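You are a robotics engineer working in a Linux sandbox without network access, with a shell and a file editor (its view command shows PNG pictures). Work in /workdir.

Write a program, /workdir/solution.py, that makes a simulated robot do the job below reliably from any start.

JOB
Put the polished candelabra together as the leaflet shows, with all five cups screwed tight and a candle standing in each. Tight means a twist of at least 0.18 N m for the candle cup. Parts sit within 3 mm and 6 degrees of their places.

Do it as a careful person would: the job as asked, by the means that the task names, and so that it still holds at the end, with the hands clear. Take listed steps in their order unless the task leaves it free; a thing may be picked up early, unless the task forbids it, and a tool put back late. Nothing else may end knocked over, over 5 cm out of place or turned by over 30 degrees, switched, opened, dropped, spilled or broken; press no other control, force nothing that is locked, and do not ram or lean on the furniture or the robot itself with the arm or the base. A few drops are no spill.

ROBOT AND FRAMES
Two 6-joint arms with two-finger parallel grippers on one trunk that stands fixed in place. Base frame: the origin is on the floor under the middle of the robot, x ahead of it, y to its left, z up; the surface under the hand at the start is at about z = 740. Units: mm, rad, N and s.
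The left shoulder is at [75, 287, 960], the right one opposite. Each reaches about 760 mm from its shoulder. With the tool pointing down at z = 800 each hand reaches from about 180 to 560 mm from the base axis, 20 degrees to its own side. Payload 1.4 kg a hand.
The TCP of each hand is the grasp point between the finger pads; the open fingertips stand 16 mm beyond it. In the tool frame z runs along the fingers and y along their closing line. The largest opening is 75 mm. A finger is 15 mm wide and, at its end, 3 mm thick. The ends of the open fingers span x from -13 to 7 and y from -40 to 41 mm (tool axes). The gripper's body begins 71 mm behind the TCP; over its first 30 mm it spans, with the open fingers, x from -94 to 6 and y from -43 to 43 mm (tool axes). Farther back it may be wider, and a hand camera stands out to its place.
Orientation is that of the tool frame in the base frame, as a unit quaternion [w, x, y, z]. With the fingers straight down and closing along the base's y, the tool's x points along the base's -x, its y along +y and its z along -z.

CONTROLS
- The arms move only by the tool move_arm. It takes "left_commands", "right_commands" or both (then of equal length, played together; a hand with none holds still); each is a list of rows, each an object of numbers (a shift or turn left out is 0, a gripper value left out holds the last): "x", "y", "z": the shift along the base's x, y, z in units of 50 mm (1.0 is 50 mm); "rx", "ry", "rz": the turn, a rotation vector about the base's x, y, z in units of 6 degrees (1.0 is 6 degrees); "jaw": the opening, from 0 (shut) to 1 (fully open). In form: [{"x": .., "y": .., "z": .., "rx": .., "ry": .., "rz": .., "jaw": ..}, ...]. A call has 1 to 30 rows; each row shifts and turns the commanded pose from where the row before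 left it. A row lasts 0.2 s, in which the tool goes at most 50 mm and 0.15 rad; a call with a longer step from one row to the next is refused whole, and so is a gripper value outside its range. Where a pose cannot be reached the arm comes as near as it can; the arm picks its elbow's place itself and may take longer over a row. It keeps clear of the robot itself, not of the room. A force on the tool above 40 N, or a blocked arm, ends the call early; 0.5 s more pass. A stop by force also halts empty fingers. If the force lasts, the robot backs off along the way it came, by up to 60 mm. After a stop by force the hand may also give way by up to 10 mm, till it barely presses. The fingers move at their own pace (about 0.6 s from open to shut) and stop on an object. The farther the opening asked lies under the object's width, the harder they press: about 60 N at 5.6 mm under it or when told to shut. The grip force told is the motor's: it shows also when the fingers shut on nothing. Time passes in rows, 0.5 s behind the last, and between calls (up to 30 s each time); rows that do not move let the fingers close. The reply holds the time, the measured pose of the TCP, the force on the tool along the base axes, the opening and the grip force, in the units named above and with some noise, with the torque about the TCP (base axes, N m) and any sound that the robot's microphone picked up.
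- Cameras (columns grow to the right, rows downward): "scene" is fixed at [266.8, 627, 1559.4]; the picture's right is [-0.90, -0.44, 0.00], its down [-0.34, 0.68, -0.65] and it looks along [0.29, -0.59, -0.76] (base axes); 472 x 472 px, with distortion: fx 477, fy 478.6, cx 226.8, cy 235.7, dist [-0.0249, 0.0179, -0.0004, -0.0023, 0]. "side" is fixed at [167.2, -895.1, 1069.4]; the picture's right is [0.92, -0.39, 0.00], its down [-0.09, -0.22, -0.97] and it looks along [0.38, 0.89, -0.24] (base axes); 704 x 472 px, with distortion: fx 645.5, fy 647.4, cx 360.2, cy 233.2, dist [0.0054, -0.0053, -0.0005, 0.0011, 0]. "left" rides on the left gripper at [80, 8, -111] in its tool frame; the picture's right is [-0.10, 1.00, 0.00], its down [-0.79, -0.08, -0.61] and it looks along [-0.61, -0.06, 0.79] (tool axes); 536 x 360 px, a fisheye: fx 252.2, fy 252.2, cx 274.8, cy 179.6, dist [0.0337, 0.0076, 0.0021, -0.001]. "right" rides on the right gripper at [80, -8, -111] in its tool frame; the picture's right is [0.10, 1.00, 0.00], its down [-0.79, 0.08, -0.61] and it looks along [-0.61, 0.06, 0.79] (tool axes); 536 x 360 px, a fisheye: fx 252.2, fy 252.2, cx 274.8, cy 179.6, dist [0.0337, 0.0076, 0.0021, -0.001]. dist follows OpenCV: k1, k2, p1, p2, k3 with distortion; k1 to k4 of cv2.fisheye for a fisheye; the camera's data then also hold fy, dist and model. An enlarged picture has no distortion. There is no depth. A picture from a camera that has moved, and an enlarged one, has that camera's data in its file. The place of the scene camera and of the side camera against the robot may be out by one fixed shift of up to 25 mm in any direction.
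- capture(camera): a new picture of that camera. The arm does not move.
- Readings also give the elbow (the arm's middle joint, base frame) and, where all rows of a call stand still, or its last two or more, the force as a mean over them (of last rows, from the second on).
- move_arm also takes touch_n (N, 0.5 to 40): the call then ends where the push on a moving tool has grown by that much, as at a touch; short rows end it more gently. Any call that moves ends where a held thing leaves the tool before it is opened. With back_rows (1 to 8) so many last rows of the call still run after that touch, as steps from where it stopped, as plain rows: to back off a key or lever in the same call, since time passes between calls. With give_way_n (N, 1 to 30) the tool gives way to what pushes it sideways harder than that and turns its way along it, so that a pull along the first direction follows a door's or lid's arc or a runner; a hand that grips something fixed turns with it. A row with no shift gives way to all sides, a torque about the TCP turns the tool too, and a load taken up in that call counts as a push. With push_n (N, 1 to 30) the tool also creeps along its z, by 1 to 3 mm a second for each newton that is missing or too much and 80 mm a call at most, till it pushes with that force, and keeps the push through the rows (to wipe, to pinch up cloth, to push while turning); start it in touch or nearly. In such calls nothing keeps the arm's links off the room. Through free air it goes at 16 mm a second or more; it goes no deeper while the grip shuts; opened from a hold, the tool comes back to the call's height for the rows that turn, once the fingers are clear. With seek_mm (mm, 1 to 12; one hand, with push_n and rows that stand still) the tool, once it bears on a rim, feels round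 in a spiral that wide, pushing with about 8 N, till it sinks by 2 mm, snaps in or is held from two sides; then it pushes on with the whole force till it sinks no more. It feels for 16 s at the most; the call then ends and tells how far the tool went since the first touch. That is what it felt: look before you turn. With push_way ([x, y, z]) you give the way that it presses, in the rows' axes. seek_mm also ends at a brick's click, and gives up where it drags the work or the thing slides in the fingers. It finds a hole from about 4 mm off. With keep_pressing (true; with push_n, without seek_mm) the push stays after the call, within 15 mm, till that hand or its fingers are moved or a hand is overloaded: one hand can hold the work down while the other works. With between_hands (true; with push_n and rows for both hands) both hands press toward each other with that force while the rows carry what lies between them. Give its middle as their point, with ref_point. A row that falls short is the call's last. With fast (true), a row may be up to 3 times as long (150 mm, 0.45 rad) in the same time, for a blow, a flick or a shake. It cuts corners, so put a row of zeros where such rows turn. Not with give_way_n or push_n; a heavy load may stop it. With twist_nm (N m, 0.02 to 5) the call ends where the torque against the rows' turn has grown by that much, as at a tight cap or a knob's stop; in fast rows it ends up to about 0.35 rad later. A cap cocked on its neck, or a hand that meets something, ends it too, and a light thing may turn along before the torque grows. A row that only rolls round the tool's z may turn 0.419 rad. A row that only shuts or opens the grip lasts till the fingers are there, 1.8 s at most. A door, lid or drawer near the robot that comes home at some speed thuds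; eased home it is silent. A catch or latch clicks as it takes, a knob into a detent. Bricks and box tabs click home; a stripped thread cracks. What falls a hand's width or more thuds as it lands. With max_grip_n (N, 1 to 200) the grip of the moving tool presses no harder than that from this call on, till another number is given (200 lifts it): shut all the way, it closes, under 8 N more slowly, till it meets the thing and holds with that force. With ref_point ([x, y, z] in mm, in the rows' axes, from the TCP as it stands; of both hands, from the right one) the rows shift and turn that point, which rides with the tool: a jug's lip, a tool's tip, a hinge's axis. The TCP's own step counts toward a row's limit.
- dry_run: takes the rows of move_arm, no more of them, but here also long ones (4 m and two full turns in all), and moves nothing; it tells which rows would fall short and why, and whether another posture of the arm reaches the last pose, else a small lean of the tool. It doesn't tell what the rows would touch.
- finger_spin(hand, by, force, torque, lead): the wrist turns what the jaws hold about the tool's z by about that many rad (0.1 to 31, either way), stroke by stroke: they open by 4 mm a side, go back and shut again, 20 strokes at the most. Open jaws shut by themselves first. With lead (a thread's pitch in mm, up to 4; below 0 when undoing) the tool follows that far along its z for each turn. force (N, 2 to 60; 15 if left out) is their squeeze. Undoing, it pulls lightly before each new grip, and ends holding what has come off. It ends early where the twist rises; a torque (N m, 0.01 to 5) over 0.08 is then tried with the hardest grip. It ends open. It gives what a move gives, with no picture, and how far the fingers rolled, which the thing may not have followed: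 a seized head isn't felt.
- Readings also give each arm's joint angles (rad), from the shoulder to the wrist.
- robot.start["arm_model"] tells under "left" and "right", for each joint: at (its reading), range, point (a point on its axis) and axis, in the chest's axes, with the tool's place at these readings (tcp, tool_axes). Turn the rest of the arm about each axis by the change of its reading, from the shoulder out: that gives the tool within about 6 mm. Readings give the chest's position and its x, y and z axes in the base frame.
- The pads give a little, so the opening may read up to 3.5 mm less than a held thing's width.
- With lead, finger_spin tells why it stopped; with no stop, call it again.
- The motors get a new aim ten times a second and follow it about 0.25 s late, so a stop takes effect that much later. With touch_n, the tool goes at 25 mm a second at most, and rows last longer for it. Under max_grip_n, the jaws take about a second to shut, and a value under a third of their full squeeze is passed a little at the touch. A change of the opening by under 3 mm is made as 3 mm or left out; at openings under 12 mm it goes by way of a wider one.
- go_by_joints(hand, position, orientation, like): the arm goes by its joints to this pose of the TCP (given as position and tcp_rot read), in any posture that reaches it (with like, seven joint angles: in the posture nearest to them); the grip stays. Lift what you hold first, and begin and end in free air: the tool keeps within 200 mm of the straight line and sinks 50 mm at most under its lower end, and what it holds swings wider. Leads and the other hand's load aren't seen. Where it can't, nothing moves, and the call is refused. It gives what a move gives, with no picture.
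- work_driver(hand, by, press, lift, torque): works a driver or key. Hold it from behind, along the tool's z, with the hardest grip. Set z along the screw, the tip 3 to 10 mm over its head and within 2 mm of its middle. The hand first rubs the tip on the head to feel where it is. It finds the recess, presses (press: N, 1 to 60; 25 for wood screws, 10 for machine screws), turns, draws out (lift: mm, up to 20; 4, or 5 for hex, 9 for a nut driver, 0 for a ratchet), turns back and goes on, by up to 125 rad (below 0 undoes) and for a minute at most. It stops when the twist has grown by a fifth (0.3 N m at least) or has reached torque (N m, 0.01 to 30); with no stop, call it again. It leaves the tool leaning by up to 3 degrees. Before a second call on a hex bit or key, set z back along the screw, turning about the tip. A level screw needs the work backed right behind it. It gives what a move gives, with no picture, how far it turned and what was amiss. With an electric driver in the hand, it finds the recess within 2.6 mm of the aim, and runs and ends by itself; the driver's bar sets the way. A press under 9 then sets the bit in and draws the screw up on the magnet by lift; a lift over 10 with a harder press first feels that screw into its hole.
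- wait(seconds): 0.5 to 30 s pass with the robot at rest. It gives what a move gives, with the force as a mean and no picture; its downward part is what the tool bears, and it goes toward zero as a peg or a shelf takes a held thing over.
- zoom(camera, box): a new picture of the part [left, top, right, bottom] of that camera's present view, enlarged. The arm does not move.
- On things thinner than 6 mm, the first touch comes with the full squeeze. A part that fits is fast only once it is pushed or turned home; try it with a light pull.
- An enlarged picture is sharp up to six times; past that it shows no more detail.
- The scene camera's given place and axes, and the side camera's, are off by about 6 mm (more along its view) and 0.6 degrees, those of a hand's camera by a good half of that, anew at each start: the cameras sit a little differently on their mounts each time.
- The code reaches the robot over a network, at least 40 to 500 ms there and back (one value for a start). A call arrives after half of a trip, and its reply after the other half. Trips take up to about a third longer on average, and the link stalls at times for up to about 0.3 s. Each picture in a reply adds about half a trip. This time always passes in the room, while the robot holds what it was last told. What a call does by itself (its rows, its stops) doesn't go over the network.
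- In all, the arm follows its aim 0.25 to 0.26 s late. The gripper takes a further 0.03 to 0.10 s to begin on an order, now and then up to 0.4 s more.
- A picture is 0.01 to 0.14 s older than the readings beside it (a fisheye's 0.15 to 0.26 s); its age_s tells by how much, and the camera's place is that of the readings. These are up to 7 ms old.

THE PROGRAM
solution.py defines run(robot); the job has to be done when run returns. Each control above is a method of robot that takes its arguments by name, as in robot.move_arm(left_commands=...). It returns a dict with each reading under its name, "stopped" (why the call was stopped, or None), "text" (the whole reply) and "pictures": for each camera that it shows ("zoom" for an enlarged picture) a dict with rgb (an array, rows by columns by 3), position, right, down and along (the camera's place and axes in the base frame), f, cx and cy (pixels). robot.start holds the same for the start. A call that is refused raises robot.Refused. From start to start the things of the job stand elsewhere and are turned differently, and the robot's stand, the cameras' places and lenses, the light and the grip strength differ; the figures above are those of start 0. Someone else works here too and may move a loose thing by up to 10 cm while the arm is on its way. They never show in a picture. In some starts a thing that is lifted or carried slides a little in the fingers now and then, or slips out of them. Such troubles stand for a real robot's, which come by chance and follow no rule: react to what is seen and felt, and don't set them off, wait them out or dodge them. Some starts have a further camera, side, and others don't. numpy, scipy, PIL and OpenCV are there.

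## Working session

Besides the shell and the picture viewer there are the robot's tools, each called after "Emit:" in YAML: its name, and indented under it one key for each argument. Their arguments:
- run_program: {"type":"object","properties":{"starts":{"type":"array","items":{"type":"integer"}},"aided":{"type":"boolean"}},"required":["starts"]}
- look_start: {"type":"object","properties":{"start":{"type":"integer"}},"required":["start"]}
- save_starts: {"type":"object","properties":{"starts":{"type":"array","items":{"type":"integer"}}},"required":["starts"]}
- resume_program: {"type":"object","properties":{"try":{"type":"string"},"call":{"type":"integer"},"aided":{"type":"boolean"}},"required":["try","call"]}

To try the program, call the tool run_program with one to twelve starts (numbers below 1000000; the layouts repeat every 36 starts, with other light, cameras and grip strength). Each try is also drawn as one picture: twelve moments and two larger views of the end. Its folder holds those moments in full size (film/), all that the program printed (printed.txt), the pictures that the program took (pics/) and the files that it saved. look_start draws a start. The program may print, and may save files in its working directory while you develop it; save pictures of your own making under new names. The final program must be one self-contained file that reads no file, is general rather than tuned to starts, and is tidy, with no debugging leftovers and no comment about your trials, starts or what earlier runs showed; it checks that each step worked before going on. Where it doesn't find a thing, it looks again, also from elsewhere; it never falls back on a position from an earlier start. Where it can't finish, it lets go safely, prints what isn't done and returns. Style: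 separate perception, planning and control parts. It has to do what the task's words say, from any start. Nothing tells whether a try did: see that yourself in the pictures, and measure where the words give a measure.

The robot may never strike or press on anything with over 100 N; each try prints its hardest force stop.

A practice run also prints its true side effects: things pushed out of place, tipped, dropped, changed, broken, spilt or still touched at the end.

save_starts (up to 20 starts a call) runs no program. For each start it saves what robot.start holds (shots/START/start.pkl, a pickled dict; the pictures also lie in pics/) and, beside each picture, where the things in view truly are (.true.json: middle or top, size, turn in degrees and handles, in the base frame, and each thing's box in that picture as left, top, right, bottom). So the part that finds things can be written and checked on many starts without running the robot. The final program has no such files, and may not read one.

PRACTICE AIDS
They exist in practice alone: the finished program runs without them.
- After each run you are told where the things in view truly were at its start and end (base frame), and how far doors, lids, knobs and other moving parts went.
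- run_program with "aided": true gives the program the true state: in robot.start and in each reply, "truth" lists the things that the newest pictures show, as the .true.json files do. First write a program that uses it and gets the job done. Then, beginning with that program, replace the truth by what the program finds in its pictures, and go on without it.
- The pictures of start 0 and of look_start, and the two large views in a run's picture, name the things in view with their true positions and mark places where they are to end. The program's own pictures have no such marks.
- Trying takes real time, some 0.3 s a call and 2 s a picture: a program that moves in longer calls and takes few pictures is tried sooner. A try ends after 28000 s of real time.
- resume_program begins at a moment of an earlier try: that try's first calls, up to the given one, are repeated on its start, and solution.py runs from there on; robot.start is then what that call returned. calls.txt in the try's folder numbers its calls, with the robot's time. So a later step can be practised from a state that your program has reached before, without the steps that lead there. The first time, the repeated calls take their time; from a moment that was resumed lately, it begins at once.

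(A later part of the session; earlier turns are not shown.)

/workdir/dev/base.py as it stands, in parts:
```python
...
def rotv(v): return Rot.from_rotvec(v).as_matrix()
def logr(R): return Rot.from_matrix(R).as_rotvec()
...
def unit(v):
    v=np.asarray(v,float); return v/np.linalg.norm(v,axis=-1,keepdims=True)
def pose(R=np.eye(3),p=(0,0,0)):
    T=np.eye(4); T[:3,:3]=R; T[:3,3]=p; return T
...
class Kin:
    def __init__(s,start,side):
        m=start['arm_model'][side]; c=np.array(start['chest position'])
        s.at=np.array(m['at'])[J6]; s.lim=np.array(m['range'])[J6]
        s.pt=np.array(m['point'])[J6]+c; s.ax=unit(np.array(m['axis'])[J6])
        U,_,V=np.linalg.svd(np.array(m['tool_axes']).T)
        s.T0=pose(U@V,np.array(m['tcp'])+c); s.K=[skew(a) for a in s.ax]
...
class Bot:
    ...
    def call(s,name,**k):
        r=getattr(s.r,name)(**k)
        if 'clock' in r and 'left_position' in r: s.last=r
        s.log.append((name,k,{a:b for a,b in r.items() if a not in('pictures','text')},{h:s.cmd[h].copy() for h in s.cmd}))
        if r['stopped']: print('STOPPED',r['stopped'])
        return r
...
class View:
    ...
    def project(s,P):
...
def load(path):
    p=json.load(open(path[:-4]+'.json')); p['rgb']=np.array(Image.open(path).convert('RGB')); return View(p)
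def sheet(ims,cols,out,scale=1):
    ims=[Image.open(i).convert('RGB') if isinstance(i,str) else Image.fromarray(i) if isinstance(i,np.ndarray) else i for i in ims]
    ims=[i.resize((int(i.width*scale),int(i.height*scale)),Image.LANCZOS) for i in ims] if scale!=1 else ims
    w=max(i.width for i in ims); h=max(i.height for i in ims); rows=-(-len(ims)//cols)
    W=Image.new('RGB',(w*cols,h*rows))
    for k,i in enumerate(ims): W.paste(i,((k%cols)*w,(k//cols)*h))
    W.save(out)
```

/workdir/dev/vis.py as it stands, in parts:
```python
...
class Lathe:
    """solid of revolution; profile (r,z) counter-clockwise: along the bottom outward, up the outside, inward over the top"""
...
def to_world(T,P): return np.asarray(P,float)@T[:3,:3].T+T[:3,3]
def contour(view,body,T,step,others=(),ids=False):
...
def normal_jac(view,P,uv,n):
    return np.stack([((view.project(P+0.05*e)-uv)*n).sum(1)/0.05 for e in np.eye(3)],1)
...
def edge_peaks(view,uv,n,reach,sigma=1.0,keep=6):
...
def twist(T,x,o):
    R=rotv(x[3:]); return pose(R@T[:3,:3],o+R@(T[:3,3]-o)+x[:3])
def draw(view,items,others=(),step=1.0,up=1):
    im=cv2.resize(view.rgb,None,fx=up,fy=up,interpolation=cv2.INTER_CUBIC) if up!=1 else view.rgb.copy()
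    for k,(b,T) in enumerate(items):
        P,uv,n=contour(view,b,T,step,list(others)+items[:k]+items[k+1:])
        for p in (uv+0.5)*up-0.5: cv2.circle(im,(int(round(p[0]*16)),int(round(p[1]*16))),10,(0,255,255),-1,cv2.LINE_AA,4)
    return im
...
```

Emit:
run_program:
  starts: [0,2,7,12]
  aided: true

```text
start 0: the program ran to its end; ended at 119 s after 147 calls; force stops 0; side effects: none; picture: runs/005_start0/film.png
truly, at the start (base frame, mm): candelabra foot middle [560.0, 41.0, 816.0], turned -106.0 degrees; brass collar middle [337.0, 119.0, 750.0], turned -128.0 degrees; brass baluster middle [418.0, 253.0, 761.0], turned -80.0 degrees; brass sleeve middle [361.0, 270.0, 757.0], turned -60.0 degrees; brass arm cross middle [573.0, 294.0, 765.0], turned -63.0 degrees; drip pan middle [428.0, -130.0, 762.0], turned -68.0 degrees; red candle middle [498.0, -101.0, 793.0], turned -68.0 degrees; drip pan middle [453.0, -190.0, 762.0], turned -68.0 degrees; red candle middle [522.0, -162.0, 793.0], turned -68.0 degrees; drip pan middle [478.0, -250.0, 762.0], turned -68.0 degrees; red candle middle [547.0, -222.0, 793.0], turned -68.0 degrees; drip pan middle [502.0, -310.0, 762.0], turned -68.0 degrees; red candle middle [572.0, -282.0, 793.0], turned -68.0 degrees; drip pan middle [527.0, -370.0, 762.0], turned -68.0 degrees; red candle middle [597.0, -342.0, 793.0], turned -68.0 degrees; candle cup middle [359.0, -158.0, 768.0], turned -68.0 degrees
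truly, at the end (base frame, mm): candelabra foot middle [560.0, 41.0, 816.0], turned -106.0 degrees; brass collar middle [337.0, 119.0, 750.0], turned -128.0 degrees; brass baluster middle [418.0, 253.0, 761.0], turned -80.0 degrees; brass sleeve middle [361.0, 270.0, 757.0], turned -60.0 degrees; brass arm cross middle [573.0, 294.0, 765.0], turned -63.0 degrees; drip pan middle [428.0, -130.0, 762.0], turned -68.0 degrees; red candle middle [498.0, -101.0, 793.0], turned -68.0 degrees; drip pan middle [453.0, -190.0, 762.0], turned -68.0 degrees; red candle middle [522.0, -162.0, 793.0], turned -68.0 degrees; drip pan middle [478.0, -250.0, 762.0], turned -68.0 degrees; red candle middle [547.0, -222.0, 793.0], turned -68.0 degrees; drip pan middle [502.0, -310.0, 762.0], turned -68.0 degrees; red candle middle [572.0, -282.0, 793.0], turned -68.0 degrees; drip pan middle [527.0, -370.0, 762.0], turned -68.0 degrees; red candle middle [597.0, -342.0, 793.0], turned -68.0 degrees; candle cup middle [359.0, -158.0, 768.0], turned -68.0 degrees

start 2: the program ran to its end; ended at 116 s after 147 calls; force stops 0; side effects: none; picture: runs/005_start2/film.png
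truly, at the start (base frame, mm): candelabra foot middle [572.0, 58.0, 816.0], turned -91.0 degrees; brass collar middle [441.0, 182.0, 750.0], turned -75.0 degrees; brass baluster middle [366.0, 210.0, 761.0], turned -66.0 degrees; brass sleeve middle [419.0, 326.0, 757.0], turned -61.0 degrees; brass arm cross middle [616.0, 283.0, 765.0], turned -45.0 degrees; drip pan middle [500.0, -71.0, 762.0], turned -94.0 degrees; red candle middle [574.0, -75.0, 793.0], turned -94.0 degrees; drip pan middle [496.0, -135.0, 762.0], turned -94.0 degrees; red candle middle [570.0, -140.0, 793.0], turned -94.0 degrees; drip pan middle [492.0, -200.0, 762.0], turned -94.0 degrees; red candle middle [566.0, -205.0, 793.0], turned -94.0 degrees; drip pan middle [488.0, -265.0, 762.0], turned -94.0 degrees; red candle middle [563.0, -270.0, 793.0], turned -94.0 degrees; drip pan middle [484.0, -330.0, 762.0], turned -94.0 degrees; red candle middle [559.0, -335.0, 793.0], turned -94.0 degrees; candle cup middle [425.0, -66.0, 768.0], turned -94.0 degrees
truly, at the end (base frame, mm): candelabra foot middle [572.0, 58.0, 816.0], turned -91.0 degrees; brass collar middle [441.0, 182.0, 750.0], turned -75.0 degrees; brass baluster middle [366.0, 210.0, 761.0], turned -66.0 degrees; brass sleeve middle [419.0, 326.0, 757.0], turned -61.0 degrees; brass arm cross middle [616.0, 283.0, 765.0], turned -45.0 degrees; drip pan middle [500.0, -71.0, 762.0], turned -94.0 degrees; red candle middle [574.0, -75.0, 793.0], turned -94.0 degrees; drip pan middle [496.0, -135.0, 762.0], turned -94.0 degrees; red candle middle [570.0, -140.0, 793.0], turned -94.0 degrees; drip pan middle [492.0, -200.0, 762.0], turned -94.0 degrees; red candle middle [566.0, -205.0, 793.0], turned -94.0 degrees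; drip pan middle [488.0, -265.0, 762.0], turned -94.0 degrees; red candle middle [563.0, -270.0, 793.0], turned -94.0 degrees; drip pan middle [484.0, -330.0, 762.0], turned -94.0 degrees; red candle middle [559.0, -335.0, 793.0], turned -94.0 degrees; candle cup middle [425.0, -66.0, 768.0], turned -94.0 degrees

start 7: the program ran to its end; ended at 130 s after 147 calls; force stops 0; side effects: none; picture: runs/005_start7/film.png
truly, at the start (base frame, mm): candelabra foot middle [553.0, 51.0, 816.0], turned -96.0 degrees; brass collar middle [434.0, 141.0, 750.0], turned -76.0 degrees; brass baluster middle [313.0, 127.0, 761.0], turned -86.0 degrees; brass sleeve middle [337.0, 187.0, 757.0], turned -78.0 degrees; brass arm cross middle [569.0, 305.0, 765.0], turned -59.0 degrees; drip pan middle [439.0, -74.0, 762.0], turned -86.0 degrees; red candle middle [514.0, -68.0, 793.0], turned -86.0 degrees; drip pan middle [444.0, -139.0, 762.0], turned -86.0 degrees; red candle middle [518.0, -133.0, 793.0], turned -86.0 degrees; drip pan middle [448.0, -204.0, 762.0], turned -86.0 degrees; red candle middle [523.0, -198.0, 793.0], turned -86.0 degrees; drip pan middle [453.0, -268.0, 762.0], turned -86.0 degrees; red candle middle [528.0, -263.0, 793.0], turned -86.0 degrees; drip pan middle [458.0, -333.0, 762.0], turned -86.0 degrees; red candle middle [533.0, -328.0, 793.0], turned -86.0 degrees; candle cup middle [364.0, -79.0, 768.0], turned -86.0 degrees
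truly, at the end (base frame, mm): candelabra foot middle [553.0, 51.0, 816.0], turned -96.0 degrees; brass collar middle [434.0, 141.0, 750.0], turned -76.0 degrees; brass baluster middle [313.0, 127.0, 761.0], turned -86.0 degrees; brass sleeve middle [337.0, 187.0, 757.0], turned -78.0 degrees; brass arm cross middle [569.0, 305.0, 765.0], turned -59.0 degrees; drip pan middle [439.0, -74.0, 762.0], turned -86.0 degrees; red candle middle [514.0, -68.0, 793.0], turned -86.0 degrees; drip pan middle [444.0, -139.0, 762.0], turned -86.0 degrees; red candle middle [518.0, -133.0, 793.0], turned -86.0 degrees; drip pan middle [448.0, -204.0, 762.0], turned -86.0 degrees; red candle middle [523.0, -198.0, 793.0], turned -86.0 degrees; drip pan middle [453.0, -268.0, 762.0], turned -86.0 degrees; red candle middle [528.0, -263.0, 793.0], turned -86.0 degrees; drip pan middle [458.0, -333.0, 762.0], turned -86.0 degrees; red candle middle [533.0, -328.0, 793.0], turned -86.0 degrees; candle cup middle [364.0, -79.0, 768.0], turned -86.0 degrees

start 12: the program ran to its end; ended at 175 s after 147 calls; force stops 0; side effects: none; picture: runs/005_start12/film.png
truly, at the start (base frame, mm): candelabra foot middle [554.0, -2.0, 816.0], turned -76.0 degrees; brass collar middle [439.0, 67.0, 750.0], turned -106.0 degrees; brass baluster middle [347.0, 165.0, 761.0], turned -92.0 degrees; brass sleeve middle [420.0, 228.0, 757.0], turned -93.0 degrees; brass arm cross middle [579.0, 232.0, 765.0], turned -48.0 degrees; drip pan middle [486.0, -174.0, 762.0], turned -84.0 degrees; red candle middle [561.0, -166.0, 793.0], turned -84.0 degrees; drip pan middle [493.0, -239.0, 762.0], turned -84.0 degrees; red candle middle [567.0, -231.0, 793.0], turned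 -84.0 degrees; drip pan middle [499.0, -303.0, 762.0], turned -84.0 degrees; red candle middle [574.0, -296.0, 793.0], turned -84.0 degrees; drip pan middle [505.0, -368.0, 762.0], turned -84.0 degrees; red candle middle [580.0, -361.0, 793.0], turned -84.0 degrees; drip pan middle [512.0, -433.0, 762.0], turned -84.0 degrees; red candle middle [586.0, -425.0, 793.0], turned -84.0 degrees; candle cup middle [412.0, -181.0, 768.0], turned -84.0 degrees
truly, at the end (base frame, mm): candelabra foot middle [554.0, -2.0, 816.0], turned -76.0 degrees; brass collar middle [439.0, 67.0, 750.0], turned -106.0 degrees; brass baluster middle [347.0, 165.0, 761.0], turned -92.0 degrees; brass sleeve middle [420.0, 228.0, 757.0], turned -93.0 degrees; brass arm cross middle [579.0, 232.0, 765.0], turned -48.0 degrees; drip pan middle [486.0, -174.0, 762.0], turned -84.0 degrees; red candle middle [561.0, -166.0, 793.0], turned -84.0 degrees; drip pan middle [493.0, -239.0, 762.0], turned -84.0 degrees; red candle middle [567.0, -231.0, 793.0], turned -84.0 degrees; drip pan middle [499.0, -303.0, 762.0], turned -84.0 degrees; red candle middle [574.0, -296.0, 793.0], turned -84.0 degrees; drip pan middle [505.0, -368.0, 762.0], turned -84.0 degrees; red candle middle [580.0, -361.0, 793.0], turned -84.0 degrees; drip pan middle [512.0, -433.0, 762.0], turned -84.0 degrees; red candle middle [586.0, -425.0, 793.0], turned -84.0 degrees; candle cup middle [412.0, -181.0, 768.0], turned -84.0 degrees
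```

```bash
ls /workdir/runs
```

```text
002_start0
003_start0
004_start0
005_start0
005_start12
005_start2
005_start7
```

```bash
cd /workdir && cat >> dev/vis.py <<'EOF'

def ridge_maps(view,shrink):
    "8 maps: how much each pixel looks like an edge of that direction, at a smaller scale"
    c=view.__dict__.setdefault('_rm',{})
    if shrink not in c:
        img=np.sqrt(view.rgb.astype(np.float32)+8)
        if shrink>1: img=cv2.resize(img,None,fx=1/shrink,fy=1/shrink,interpolation=cv2.INTER_AREA)
        img=cv2.GaussianBlur(img,(0,0),0.8); gx=cv2.Sobel(img,-1,1,0)/8; gy=cv2.Sobel(img,-1,0,1)/8
        xx,yy,xy=(gx*gx).sum(2),(gy*gy).sum(2),(gx*gy).sum(2); M=[]
        for a in np.arange(8)*np.pi/8:
            ca,sa=np.cos(a),np.sin(a); on=np.sqrt(np.maximum(xx*ca*ca+2*xy*ca*sa+yy*sa*sa,0)); off=np.sqrt(np.maximum(xx+yy-on*on,0))
            e=np.maximum(on-1.5*off,0); e=(e*e/(e*e+0.2**2)).astype(np.float32)
            M.append(e-cv2.GaussianBlur(e,(0,0),5)*0.7)
        c[shrink]=np.array(M)
    return c[shrink]
def best_shifts(view,uv,n,reach,shrink,count=3):
    M=ridge_maps(view,shrink); r=int(np.ceil(reach/shrink)); M=np.pad(M,((0,0),(r+1,r+1),(r+1,r+1)))
    p=np.round((uv+0.5)/shrink-0.5).astype(int)+1; k=np.round(np.arctan2(n[:,1],n[:,0])*8/np.pi).astype(int)%8
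    S=np.zeros((2*r+1,2*r+1),np.float32)
    for (x,y),j in zip(p,k): S+=M[j,y:y+2*r+1,x:x+2*r+1]
    S/=len(p); pk=np.argwhere(S>=cv2.dilate(S,np.ones((5,5)))); pk=pk[np.argsort(-S[pk[:,0],pk[:,1]])[:count]]
    return (pk[:,::-1]-r)*shrink,S[pk[:,0],pk[:,1]]
RNG=np.random.default_rng(0)
def solve_edges(J,pos,st,x0,info,spread,reach,fine):
    "x maximising edge agreement; prior mean x0, information info; starts drawn with covariance spread"
    X=np.vstack([np.zeros(len(x0)),RNG.multivariate_normal(np.zeros(len(x0)),spread,600)*RNG.uniform(0.3,1.2,(600,1))])
    s0=max(reach/5,fine); grid=np.arange(-reach-4*s0,reach+4*s0,s0/2)
    table=(st[:,None]*np.exp(-0.5*((grid[None,:,None]-pos[:,None])/s0)**2)).max(2)
    sub=RNG.permutation(len(J))[:400]
    idx=np.clip(np.round((X@J[sub].T-grid[0])/(s0/2)).astype(int),0,len(grid)-1)
    X=X[np.r_[0,np.argsort(-table[sub,idx].sum(1))[:11]]]; gain=30/len(J)
    for s in np.r_[np.geomspace(s0,fine,7),fine,fine]:
        w=st*np.exp(-0.5*((pos-(X@J.T)[...,None])/s)**2); w/=w.sum(2,keepdims=True)+0.15
        H=np.einsum('kn,ni,nj->kij',w.sum(2),J,J,optimize=True)*gain/s**2+info
        X=np.linalg.solve(H,((w*pos).sum(2)@J*gain/s**2+info@x0)[...,None])[...,0]
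    hit=(st*np.exp(-0.5*((pos-(X@J.T)[...,None])/(1.3*fine))**2)).max(2)
    k=np.argmax(hit.sum(1)*gain*3-0.5*np.einsum('ki,ij,kj->k',X-x0,info,X-x0))
    return X[k],hit[k],np.linalg.inv(H[k])
def fit(views,body,T0,sig,others=(),search=True,step=None):
    cov=np.diag(np.array(sig,float)**2); info=np.linalg.inv(cov); v=views[0]
    def px(v,T): return v.f[0]/np.linalg.norm(T[:3,3]-v.pos)
    def lin(T):
        out=[]
        for v in views:
            P,uv,n=contour(v,body,T,step or max(0.7,5/px(v,T)),others)
            if len(P): G=normal_jac(v,P,uv,n); out.append((v,P,uv,n,np.c_[G,np.cross(P-T[:3,3],G)]))
        return out
    L=lin(T0)
    if not L: return T0,0,cov
    v,P,uv,n,J=L[0]; sd=np.sqrt(np.einsum('ni,ij,nj->n',J,cov,J)); reach=2.5*np.percentile(sd,80); starts=[(T0,cov)]
    if search and reach>12:
        size=np.sqrt(np.linalg.det(np.cov(uv.T))**0.5); shrink=int(np.clip(np.round(min(reach/12,size/14)),1,6)); starts=[]
        sh,sc=best_shifts(v,uv,n,reach,shrink)
        for d in sh[sc>0.75*sc[0]]:
            H=J.T@J/len(J)/shrink**2*2+info; x=np.linalg.solve(H,J.T@(n@d)/len(J)/shrink**2*2)
            rest=cov-cov@np.linalg.pinv(np.eye(6))@np.zeros((6,6))
            c=P.mean(0); B=np.stack([(v.project(c+0.05*e)-v.project(c))[0]/0.05 for e in np.eye(3)],1); B=np.c_[B,np.cross(c-T0[:3,3],B)]
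            K=cov@B.T@np.linalg.inv(B@cov@B.T+np.eye(2)*(1.5*shrink)**2)
            starts.append((twist(T0,K@d,T0[:3,3]),cov-K@B@cov))
    best=None
    for T,spread in starts:
        for stage in range(3):
            L=lin(T)
            if not L: break
            J=np.vstack([l[4] for l in L]); sd=np.sqrt(np.einsum('ni,ij,nj->n',J,spread,J)); reach=float(np.clip(2.5*np.percentile(sd,85),4,30))
            sg=1.0 if reach<12 else 1.5; fine=max(0.7,reach/14)
            pk=[edge_peaks(l[0],l[2],l[3],reach,sg) for l in L]; pos=np.vstack([p[0] for p in pk]); st=np.vstack([p[1] for p in pk])
            x0=np.r_[T0[:3,3]-T[:3,3],logr(T0[:3,:3]@T[:3,:3].T)]
            x,hit,post=solve_edges(J,pos,st,x0,info,(spread+spread.T)/2,reach,fine); T=twist(T,x,T[:3,3]); spread=post*(25 if stage==0 else 9)
            spread=np.linalg.inv(np.linalg.inv(spread)+info)
        else:
            if best is None or hit.mean()>best[1]: best=(T,hit.mean(),post)
    return best or (T0,0,cov)
EOF
cat > dev/prof0.py <<'EOF'
from vis import *
PROF=dict(
collar=[(4.5,0),(18,0),(18,8),(16.5,11),(13,14),(12.6,20),(4.5,20)],
sleeve=[(4.5,0),(11.7,0),(11.7,2.5),(10,5),(10,29),(11.7,31.5),(11.7,34),(4.5,34)],
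baluster=[(4.5,0),(12,0),(17,4),(20.4,11),(20.4,18),(16,28),(10.5,37),(12.8,39.5),(12.8,42),(4.5,42)],
cup=[(3,0),(10.5,0),(10.5,3),(8.5,6),(9,9),(14,13),(14,33),(15,34),(15,36),(12.2,36),(11.4,33),(11.4,16),(0,16),(0,10),(3,10)],
pan=[(3.5,0),(9,0),(24.5,5.5),(24.5,9),(22.3,9),(22.3,5.8),(9,2),(3.5,2)],
foot=[(0,0),(56,0),(56,3),(50,8),(35,14),(22,18),(18,22),(4,22),(4,139),(3,139),(3,152),(2.2,153),(0,153)],
candle=[(0,0),(10.5,0),(10.5,70),(8,76),(2,80),(0,80)],
holder=[(11.5,0),(16.5,0),(16.5,14),(11.5,14)],
stand=[(0,0),(9,0),(9,8),(2.8,8),(2.8,13),(1.8,14.2),(0,14.2)],
hub=[(4.5,17),(14,17),(14,37),(12.5,39),(4.5,39)],
seat=[(0,31),(10,31),(10,35),(3,35),(3,48),(2.2,49),(0,49)],
pad=[(0,0),(6,0),(6,3),(0,3)],
)
ARM=[(13,27),(24,27),(35,21),(48,9),(62,6),(76,9),(85,19),(85,31)]
RARM=85; RPAD=62; TUBE=4
def tube(a,b,r,**k):
    a=np.array(a,float);b=np.array(b,float); z=unit(b-a); x=unit(np.cross(z,[0.3,0.5,0.8])); return Lathe([(0,0),(r,0),(r,np.linalg.norm(b-a)),(0,np.linalg.norm(b-a))],pose(np.c_[x,np.cross(z,x),z],a),**k)
def L(n,p=(0,0,0),prof=None): return Lathe((prof or PROF)[n],pose(p=p),tag=n)
def cross_body(prof=None,R=RARM):
    b=[L('hub',prof=prof)]
    for k in range(4):
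        e=np.array([np.cos(k*np.pi/2),np.sin(k*np.pi/2),0]); b.append(L('seat',R*e,prof))
        for (r0,z0),(r1,z1) in zip(ARM[:-1],ARM[1:]): b.append(tube(r0*e+[0,0,z0],r1*e+[0,0,z1],TUBE,edges=False))
    return b
def world(truth,prof=None):
    th={}
    for t in truth: th.setdefault(t['name'].split()[-1],[]).append(t)
    W={}
    for n in('collar','sleeve','baluster','foot'): W[n]=([L(n,prof=prof)],pose(p=th[n][0]['centre'][:2]+[740]))
    c=th['cross'][0]; W['cross']=(cross_body(prof),pose(rotv([0,0,np.radians(c['yaw'])]),c['centre'][:2]+[740]))
    pans=np.array([t['centre'][:2] for t in th['pan']]); cand=np.array([t['centre'][:2] for t in th['candle']])
    u=unit((pans[-1]-pans[0]+cand[-1]-cand[0])*2+pans[3]-pans[1]+cand[3]-cand[1]); yaw=np.arctan2(u[1],u[0]); R=rotv([0,0,yaw]); o=np.r_[(pans.mean(0)+cand.mean(0))/2,750]-R@[0,37.5,0]
    b=[]
    for k in range(5):
        x=(k-2)*65; b+=[L('cup',(x,-75,0),prof),L('pan',(x,0,8),prof),L('stand',(x,0,0),prof),L('candle',(x,75,0),prof),L('holder',(x,75,0),prof)]
    W['tray']=(b,pose(R,o)); return W
EOF
cat > /tmp/t2.py <<'EOF'
import sys,time; sys.path.insert(0,'/workdir/dev')
from prof0 import *
data,st=pickle.load(open('/workdir/runs/005_start7/data.pkl','rb')); W=world(st['truth']); ims=[]
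for d in data:
    if not d['tag'].startswith('side'): continue
    n=d['tag'].split()[1]; n=n if n in W else 'tray'; v=View(d['pic']); b,T=W[n]; t=time.time()
    T1,s,_=fit([v],b,T,(10,10,10,.01,.01,.01)); print(d['tag'],(T1-T)[:3,3].round(1),round(s,2),round(time.time()-t,2))
    ims.append(draw(v,[(b,T1)],step=1.5))
sheet([ims[i] for i in (0,2,4,5,8,11)],2,'/tmp/a.png')
EOF
python3 /tmp/t2.py
```

```text
side foot [-10.    2.9  10.7] 0.73 0.06
side collar [-11.9   6.6  12.5] 0.87 0.05
side baluster [-13.7  10.4  15.1] 0.49 0.06
side sleeve [-14.2  13.7  17.5] 0.58 0.05
side cross [-12.9   7.   14.9] 0.45 0.09
side pan [-12.3   7.6  11.1] 0.57 0.2
side pan [-12.8   8.3  11.3] 0.56 0.32
side pan [-12.6   7.8  11.1] 0.57 0.26
side candle [-11.7   6.5  10.5] 0.7 0.43
side candle [-12.6   8.2  11.2] 0.66 0.26
side candle [-12.2   7.4  10.8] 0.61 0.22
side cup [-12.5   7.8  11.3] 0.61 0.15
```

View /tmp/a.png

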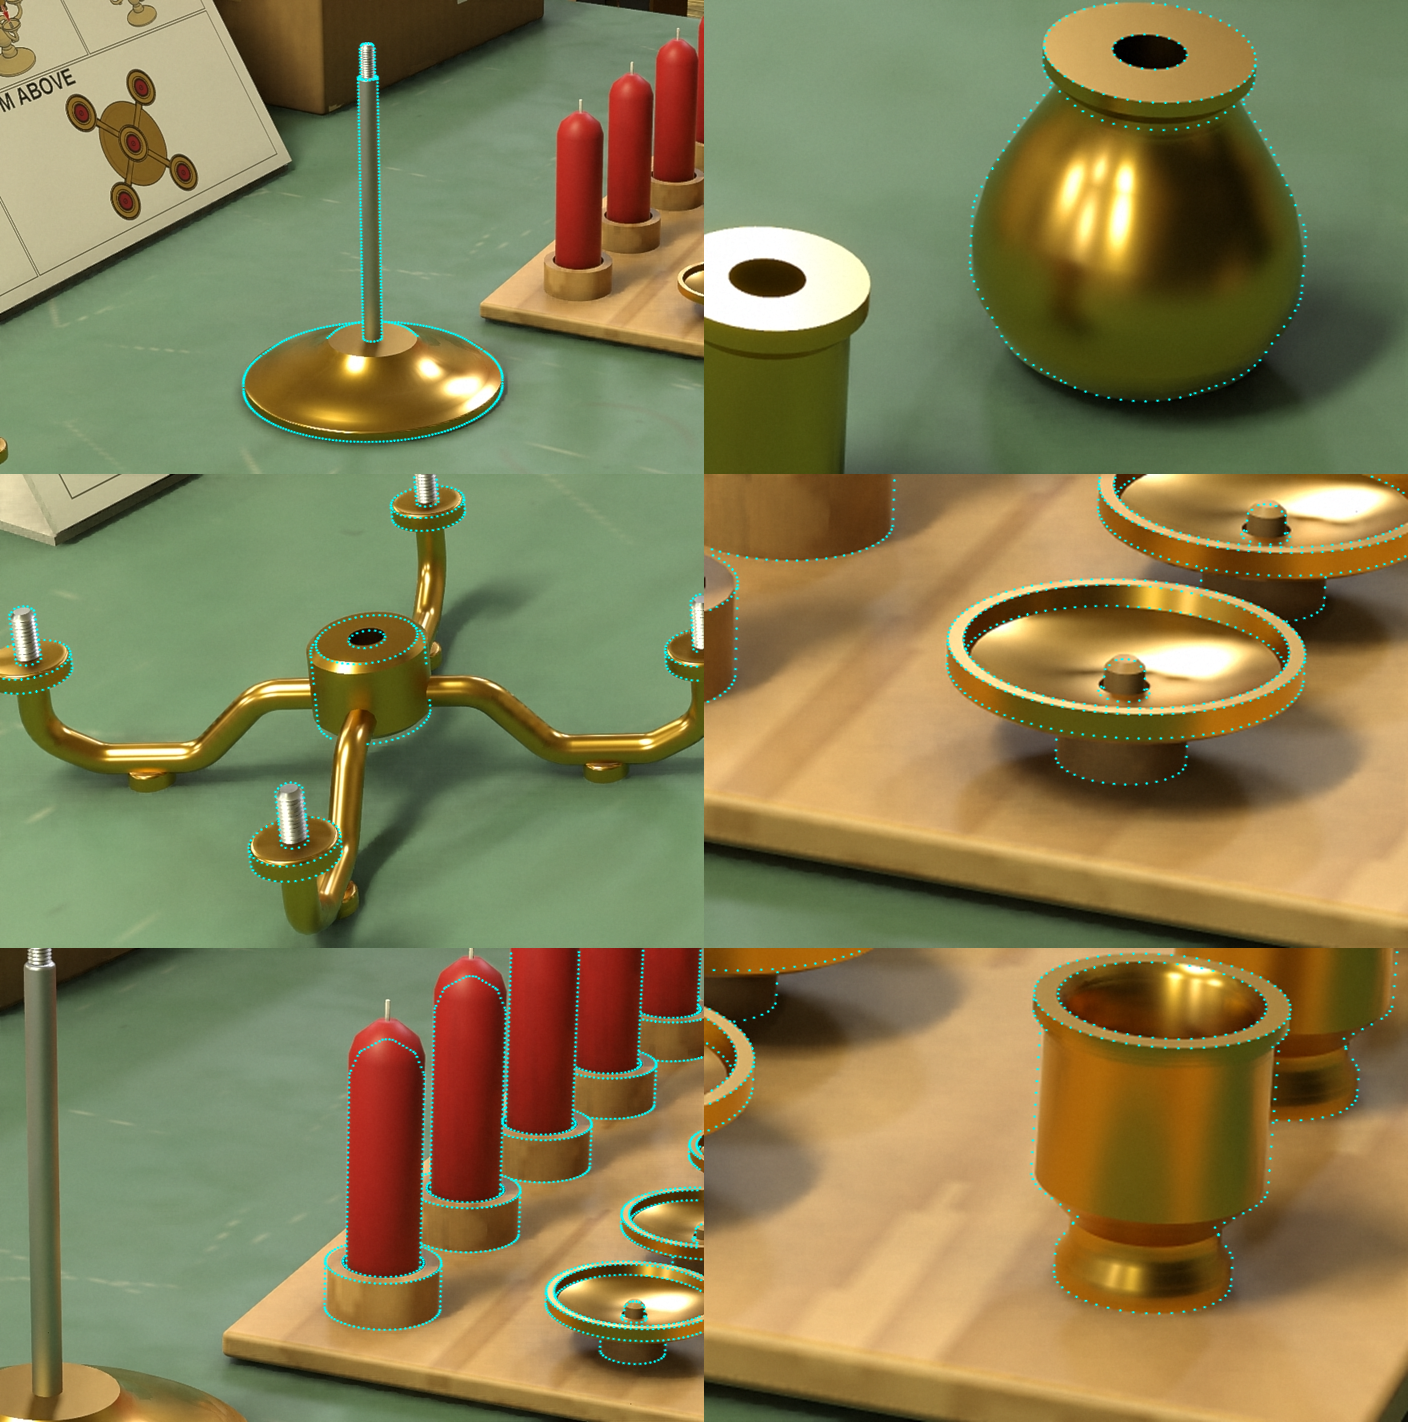

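```bash
cd /workdir && cat > /tmp/ba.py <<'EOF'
import sys,time,copy; sys.path.insert(0,'/workdir/dev')
import prof0
from prof0 import *
import scipy.sparse as sp
PROF['candle']=[(0,0),(10.5,0),(10.5,76),(8,82),(2,86),(0,86)]
PROF={k:np.array(v,float) for k,v in PROF.items()}
FING=None
def finger_mask(v,uv):
    g=cv2.GaussianBlur(v.rgb,(0,0),1.5).astype(float); d=((g.max(2)<95)&(g.max(2)-g.min(2)<16)).astype(np.uint8); d=cv2.morphologyEx(d,cv2.MORPH_OPEN,np.ones((13,13),np.uint8)); d=cv2.dilate(d,np.ones((9,9),np.uint8))
    return d[uv[:,1].astype(int),uv[:,0].astype(int)]==0
def move_cam(views,G):
    "world seen moved by G => camera moved by inverse"
    Gi=np.linalg.inv(G)
    for v in views: v.pos=to_world(Gi,v.pos); v.R=Gi[:3,:3]@v.R
def allbody(W):
    out=[]
    for b,T in W.values():
        for l in b: m=copy.copy(l); m.place=T@l.place; out.append(m)
    return out
groups=[]; worlds={}
for s in (0,2,7,12):
    data,st=pickle.load(open(f'/workdir/runs/005_start{s}/data.pkl','rb')); W=world(st['truth'],PROF); worlds[s]=[st['truth'],{k:W[k][1] for k in W}]
    body=allbody(W)
    side=[View(d['pic']) for d in data if d['tag'].startswith('side')]; G=[]
    gs=[('side',[View(st['pictures']['side'])],side,None)]+[(d['hand'],[View(d['pic'])],[View(e['pic'])],d) for d,e in zip(data,data[1:]) if d['tag']=='wide']
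    for h,wide,zooms,d in gs:
        c=pose(p=wide[0].pos if d else (450,0,760)); b=[copy.copy(l) for l in body]
        for l in b: l.place=np.linalg.inv(c)@l.place
        T,sc,_=fit(wide,b,c,(6,6,6,.04,.04,.04) if d else (10,10,10,.01,.01,.01)); move_cam(wide+zooms,T@np.linalg.inv(c))
        T,sc2,_=fit(zooms+wide,b,c,(1,1,1,.003,.003,.003),search=False); move_cam(wide+zooms,T@np.linalg.inv(c))
        if sc2>0.25: groups.append(dict(s=s,h=h,views=zooms+(wide if d else []),d=d,sc=(sc,sc2)))
        else: print('bad',s,h,sc,sc2)
    print(s,[round(g['sc'][1],2) for g in groups if g['s']==s],flush=True)
names=list(PROF); off={}; n=0
for k in names: off[k]=n; n+=2*len(PROF[k])
iR=n; n+=1; ooff={}
for s in worlds:
    for k in worlds[s][1]: ooff[s,k]=n; n+=3
goff=n; n+=6*len(groups); R=85.0; O0={k:worlds[k[0]][1][k[1]].copy() for k in ooff}; P0=copy.deepcopy(PROF)
for it,(reach,sg) in enumerate([(8,2.5),(6,1.5),(4,1.0),(3,0.8),(3,0.7)]):
    H=np.zeros((n,n)); g=np.zeros(n); stats={}; tot=[]
    for gi,gr in enumerate(groups):
        s=gr['s']; W=world(worlds[s][0],PROF); W['cross']=(cross_body(PROF,R),None); W={k:(W[k][0],worlds[s][1][k]) for k in W}
        for v in gr['views']:
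            for k,(b,T) in W.items():
                P,uv,nn,I=contour(v,b,T,max(0.7,4*np.linalg.norm(T[:3,3]-v.pos)/v.f[0]),[W[j] for j in W if j!=k],ids=True)
                if len(P)<5: continue
                if gr['d']: m=finger_mask(v,uv); P,uv,nn,I=P[m],uv[m],nn[m],I[m]
                if len(P)<5: continue
                G=normal_jac(v,P,uv,nn); pos,st=edge_peaks(v,uv,nn,reach,1.0); w=st*np.exp(-0.5*(pos/sg)**2); hit=w.max(1); w/=w.sum(1,keepdims=True)+0.15; ww=w.sum(1); r=(w*pos).sum(1)/np.maximum(ww,1e-9)
                if v.model: ww=ww*0.2
                J=np.zeros((len(P),n)); ar=np.arange(len(P))
                J[:,goff+6*gi:goff+6*gi+6]=np.c_[G,np.cross(P-v.pos,G)]
                J[:,ooff[s,k]:ooff[s,k]+3]=np.c_[G[:,:2],np.cross(P-T[:3,3],G)[:,2]]
                for j in np.unique(I[:,0]).astype(int):
                    m=I[:,0]==j; l=b[j]; F=T@l.place; a=I[m,3]; e=np.c_[np.cos(a),np.sin(a),0*a]@F[:3,:3].T; gr_=(G[m]*e).sum(1); gz=G[m][:,2]; kk=I[m,1].astype(int); t=I[m,2]; k2=(kk+1)%len(l.p)
                    if not v.model:
                        for kx,wt in((kk,1-t),(k2,t)): J[ar[m],off[l.tag]+2*kx]+=gr_*wt; J[ar[m],off[l.tag]+2*kx+1]+=gz*wt
                        for kx,tt,hh in zip(kk,t,hit[m]): stats.setdefault((l.tag,kx,tt>0),[]).append(hh)
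                    if l.tag=='seat': J[ar[m],iR]=G[m]@(T[:3,:3]@unit(l.place[:3,3]))
                c=np.flatnonzero(np.abs(J).sum(0)); Jc=J[:,c]; H[np.ix_(c,c)]+=Jc.T@(Jc*ww[:,None])/sg**2/5; g[c]+=Jc.T@(ww*r)/sg**2/5; tot.append(hit)
    for k in names:
        for i,(r_,z_) in enumerate(P0[k]):
            for a,fix in((0,r_==0),(1,z_==0)):
                j=off[k]+2*i+a; pw=1e8 if fix else 1/0.25**2; H[j,j]+=pw; g[j]+=pw*(P0[k][i,a]-PROF[k][i,a])*(1 if fix else 0.2)
            i2=(i+1)%len(P0[k])
            for a in(0,1):
                if P0[k][i,a]==P0[k][i2,a]:
                    j,j2=off[k]+2*i+a,off[k]+2*i2+a; pw=1e6; d=PROF[k][i,a]-PROF[k][i2,a]; H[j,j]+=pw;H[j2,j2]+=pw;H[j,j2]-=pw;H[j2,j]-=pw; g[j]-=pw*d; g[j2]+=pw*d
    H[iR,iR]+=1
    for k,j in ooff.items():
        T=worlds[k[0]][1][k[1]]; d=np.r_[(O0[k]-T)[:2,3],logr(O0[k][:3,:3]@T[:3,:3].T)[2]]; pw=1/np.array([.1,.1,.001] if k[1]=='tray' else [.3,.3,.005])**2
        H[j:j+3,j:j+3]+=np.diag(pw); g[j:j+3]+=pw*d
    for gi in range(len(groups)): j=goff+6*gi; H[j:j+6,j:j+6]+=np.diag(1/np.array([5,5,5,.02,.02,.02])**2)
    x=np.linalg.solve(H,g)
    for k in names: PROF[k]+=x[off[k]:off[k]+2*len(PROF[k])].reshape(-1,2); PROF[k][P0[k]==0]=0
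    R+=x[iR]
    for k,j in ooff.items(): T=worlds[k[0]][1][k[1]]; worlds[k[0]][1][k[1]]=twist(T,np.r_[x[j:j+2],0,0,0,x[j+2]],T[:3,3])
    for gi,gr in enumerate(groups): c=pose(p=gr['views'][0].pos); move_cam(gr['views'],twist(c,x[goff+6*gi:goff+6*gi+6],c[:3,3])@np.linalg.inv(c)); gr['sd']=np.sqrt(np.diag(np.linalg.inv(H[goff+6*gi:goff+6*gi+6,goff+6*gi:goff+6*gi+6])))
    print(it,np.concatenate(tot).mean(),R,flush=True)
for k in names:
    print(k,[(round(float(r),2),round(float(z),2)) for r,z in PROF[k]]); print('    hit',' '.join(f"{i}{'s' if t else ''}:{np.mean(v):.2f}" for (kk,i,t),v in sorted(stats.items()) if kk==k))
out=[dict(s=g['s'],h=g['h'],true=pose(g['views'][0].R,g['views'][0].pos),sd=g['sd'],sc=g['sc'],**({k:g['d'][k] for k in('read','q','cmd')}|{'cam':pose(View(g['d']['pic']).R,g['d']['pic']['position'])} if g['d'] else {})) for g in groups]
pickle.dump((PROF,R,worlds,out),open('/workdir/dev/ba.pkl','wb'))
EOF
time python3 /tmp/ba.py
```

```text
bad 0 left 0.2677552769336393 0.24334170216157075
bad 0 left 0.21947752247644003 0.23462878456431582
0 [np.float64(0.56), np.float64(0.56), np.float64(0.52), np.float64(0.6), np.float64(0.6), np.float64(0.61), np.float64(0.48), np.float64(0.63), np.float64(0.54), np.float64(0.5), np.float64(0.58), np.float64(0.47), np.float64(0.52), np.float64(0.48), np.float64(0.47), np.float64(0.56), np.float64(0.64), np.float64(0.5), np.float64(0.53), np.float64(0.59), np.float64(0.6), np.float64(0.54), np.float64(0.56), np.float64(0.43), np.float64(0.25), np.float64(0.52), np.float64(0.48), np.float64(0.51), np.float64(0.38), np.float64(0.41), np.float64(0.33), np.float64(0.5), np.float64(0.38), np.float64(0.54), np.float64(0.49), np.float64(0.51), np.float64(0.54), np.float64(0.53), np.float64(0.3), np.float64(0.37), np.float64(0.5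), np.float64(0.27), np.float64(0.42)]
2 [np.float64(0.56), np.float64(0.52), np.float64(0.55), np.float64(0.6), np.float64(0.56), np.float64(0.5), np.float64(0.62), np.float64(0.52), np.float64(0.5), np.float64(0.51), np.float64(0.51), np.float64(0.45), np.float64(0.52), np.float64(0.49), np.float64(0.48), np.float64(0.47), np.float64(0.65), np.float64(0.49), np.float64(0.52), np.float64(0.45), np.float64(0.55), np.float64(0.5), np.float64(0.53), np.float64(0.5), np.float64(0.3), np.float64(0.31), np.float64(0.55), np.float64(0.5), np.float64(0.56), np.float64(0.52), np.float64(0.44), np.float64(0.51), np.float64(0.48), np.float64(0.48), np.float64(0.61), np.float64(0.6), np.float64(0.57), np.float64(0.6), np.float64(0.51), np.float64(0.31), np.float64(0.4), np.float64(0.6), np.float64(0.3), np.float64(0.61), np.float64(0.48)]
bad 7 left 0.24015020147022534 0.2265870226517956
7 [np.float64(0.53), np.float64(0.55), np.float64(0.61), np.float64(0.64), np.float64(0.59), np.float64(0.65), np.float64(0.58), np.float64(0.57), np.float64(0.57), np.float64(0.57), np.float64(0.54), np.float64(0.5), np.float64(0.68), np.float64(0.53), np.float64(0.58), np.float64(0.63), np.float64(0.65), np.float64(0.59), np.float64(0.62), np.float64(0.56), np.float64(0.54), np.float64(0.61), np.float64(0.66), np.float64(0.6), np.float64(0.59), np.float64(0.6), np.float64(0.4), np.float64(0.62), np.float64(0.55), np.float64(0.62), np.float64(0.61), np.float64(0.45), np.float64(0.3), np.float64(0.31), np.float64(0.56), np.float64(0.61), np.float64(0.63), np.float64(0.46), np.float64(0.57), np.float64(0.63), np.float64(0.6), np.float64(0.62), np.float64(0.46), np.float64(0.46)]
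Still running in the background as job /tmp/bash_jobs.1000/7e5e34032967 (pid 1284)./workdir/dev/vis.py:136: RuntimeWarning: divide by zero encountered in scalar divide
  def px(v,T): return v.f[0]/np.linalg.norm(T[:3,3]-v.pos)
```

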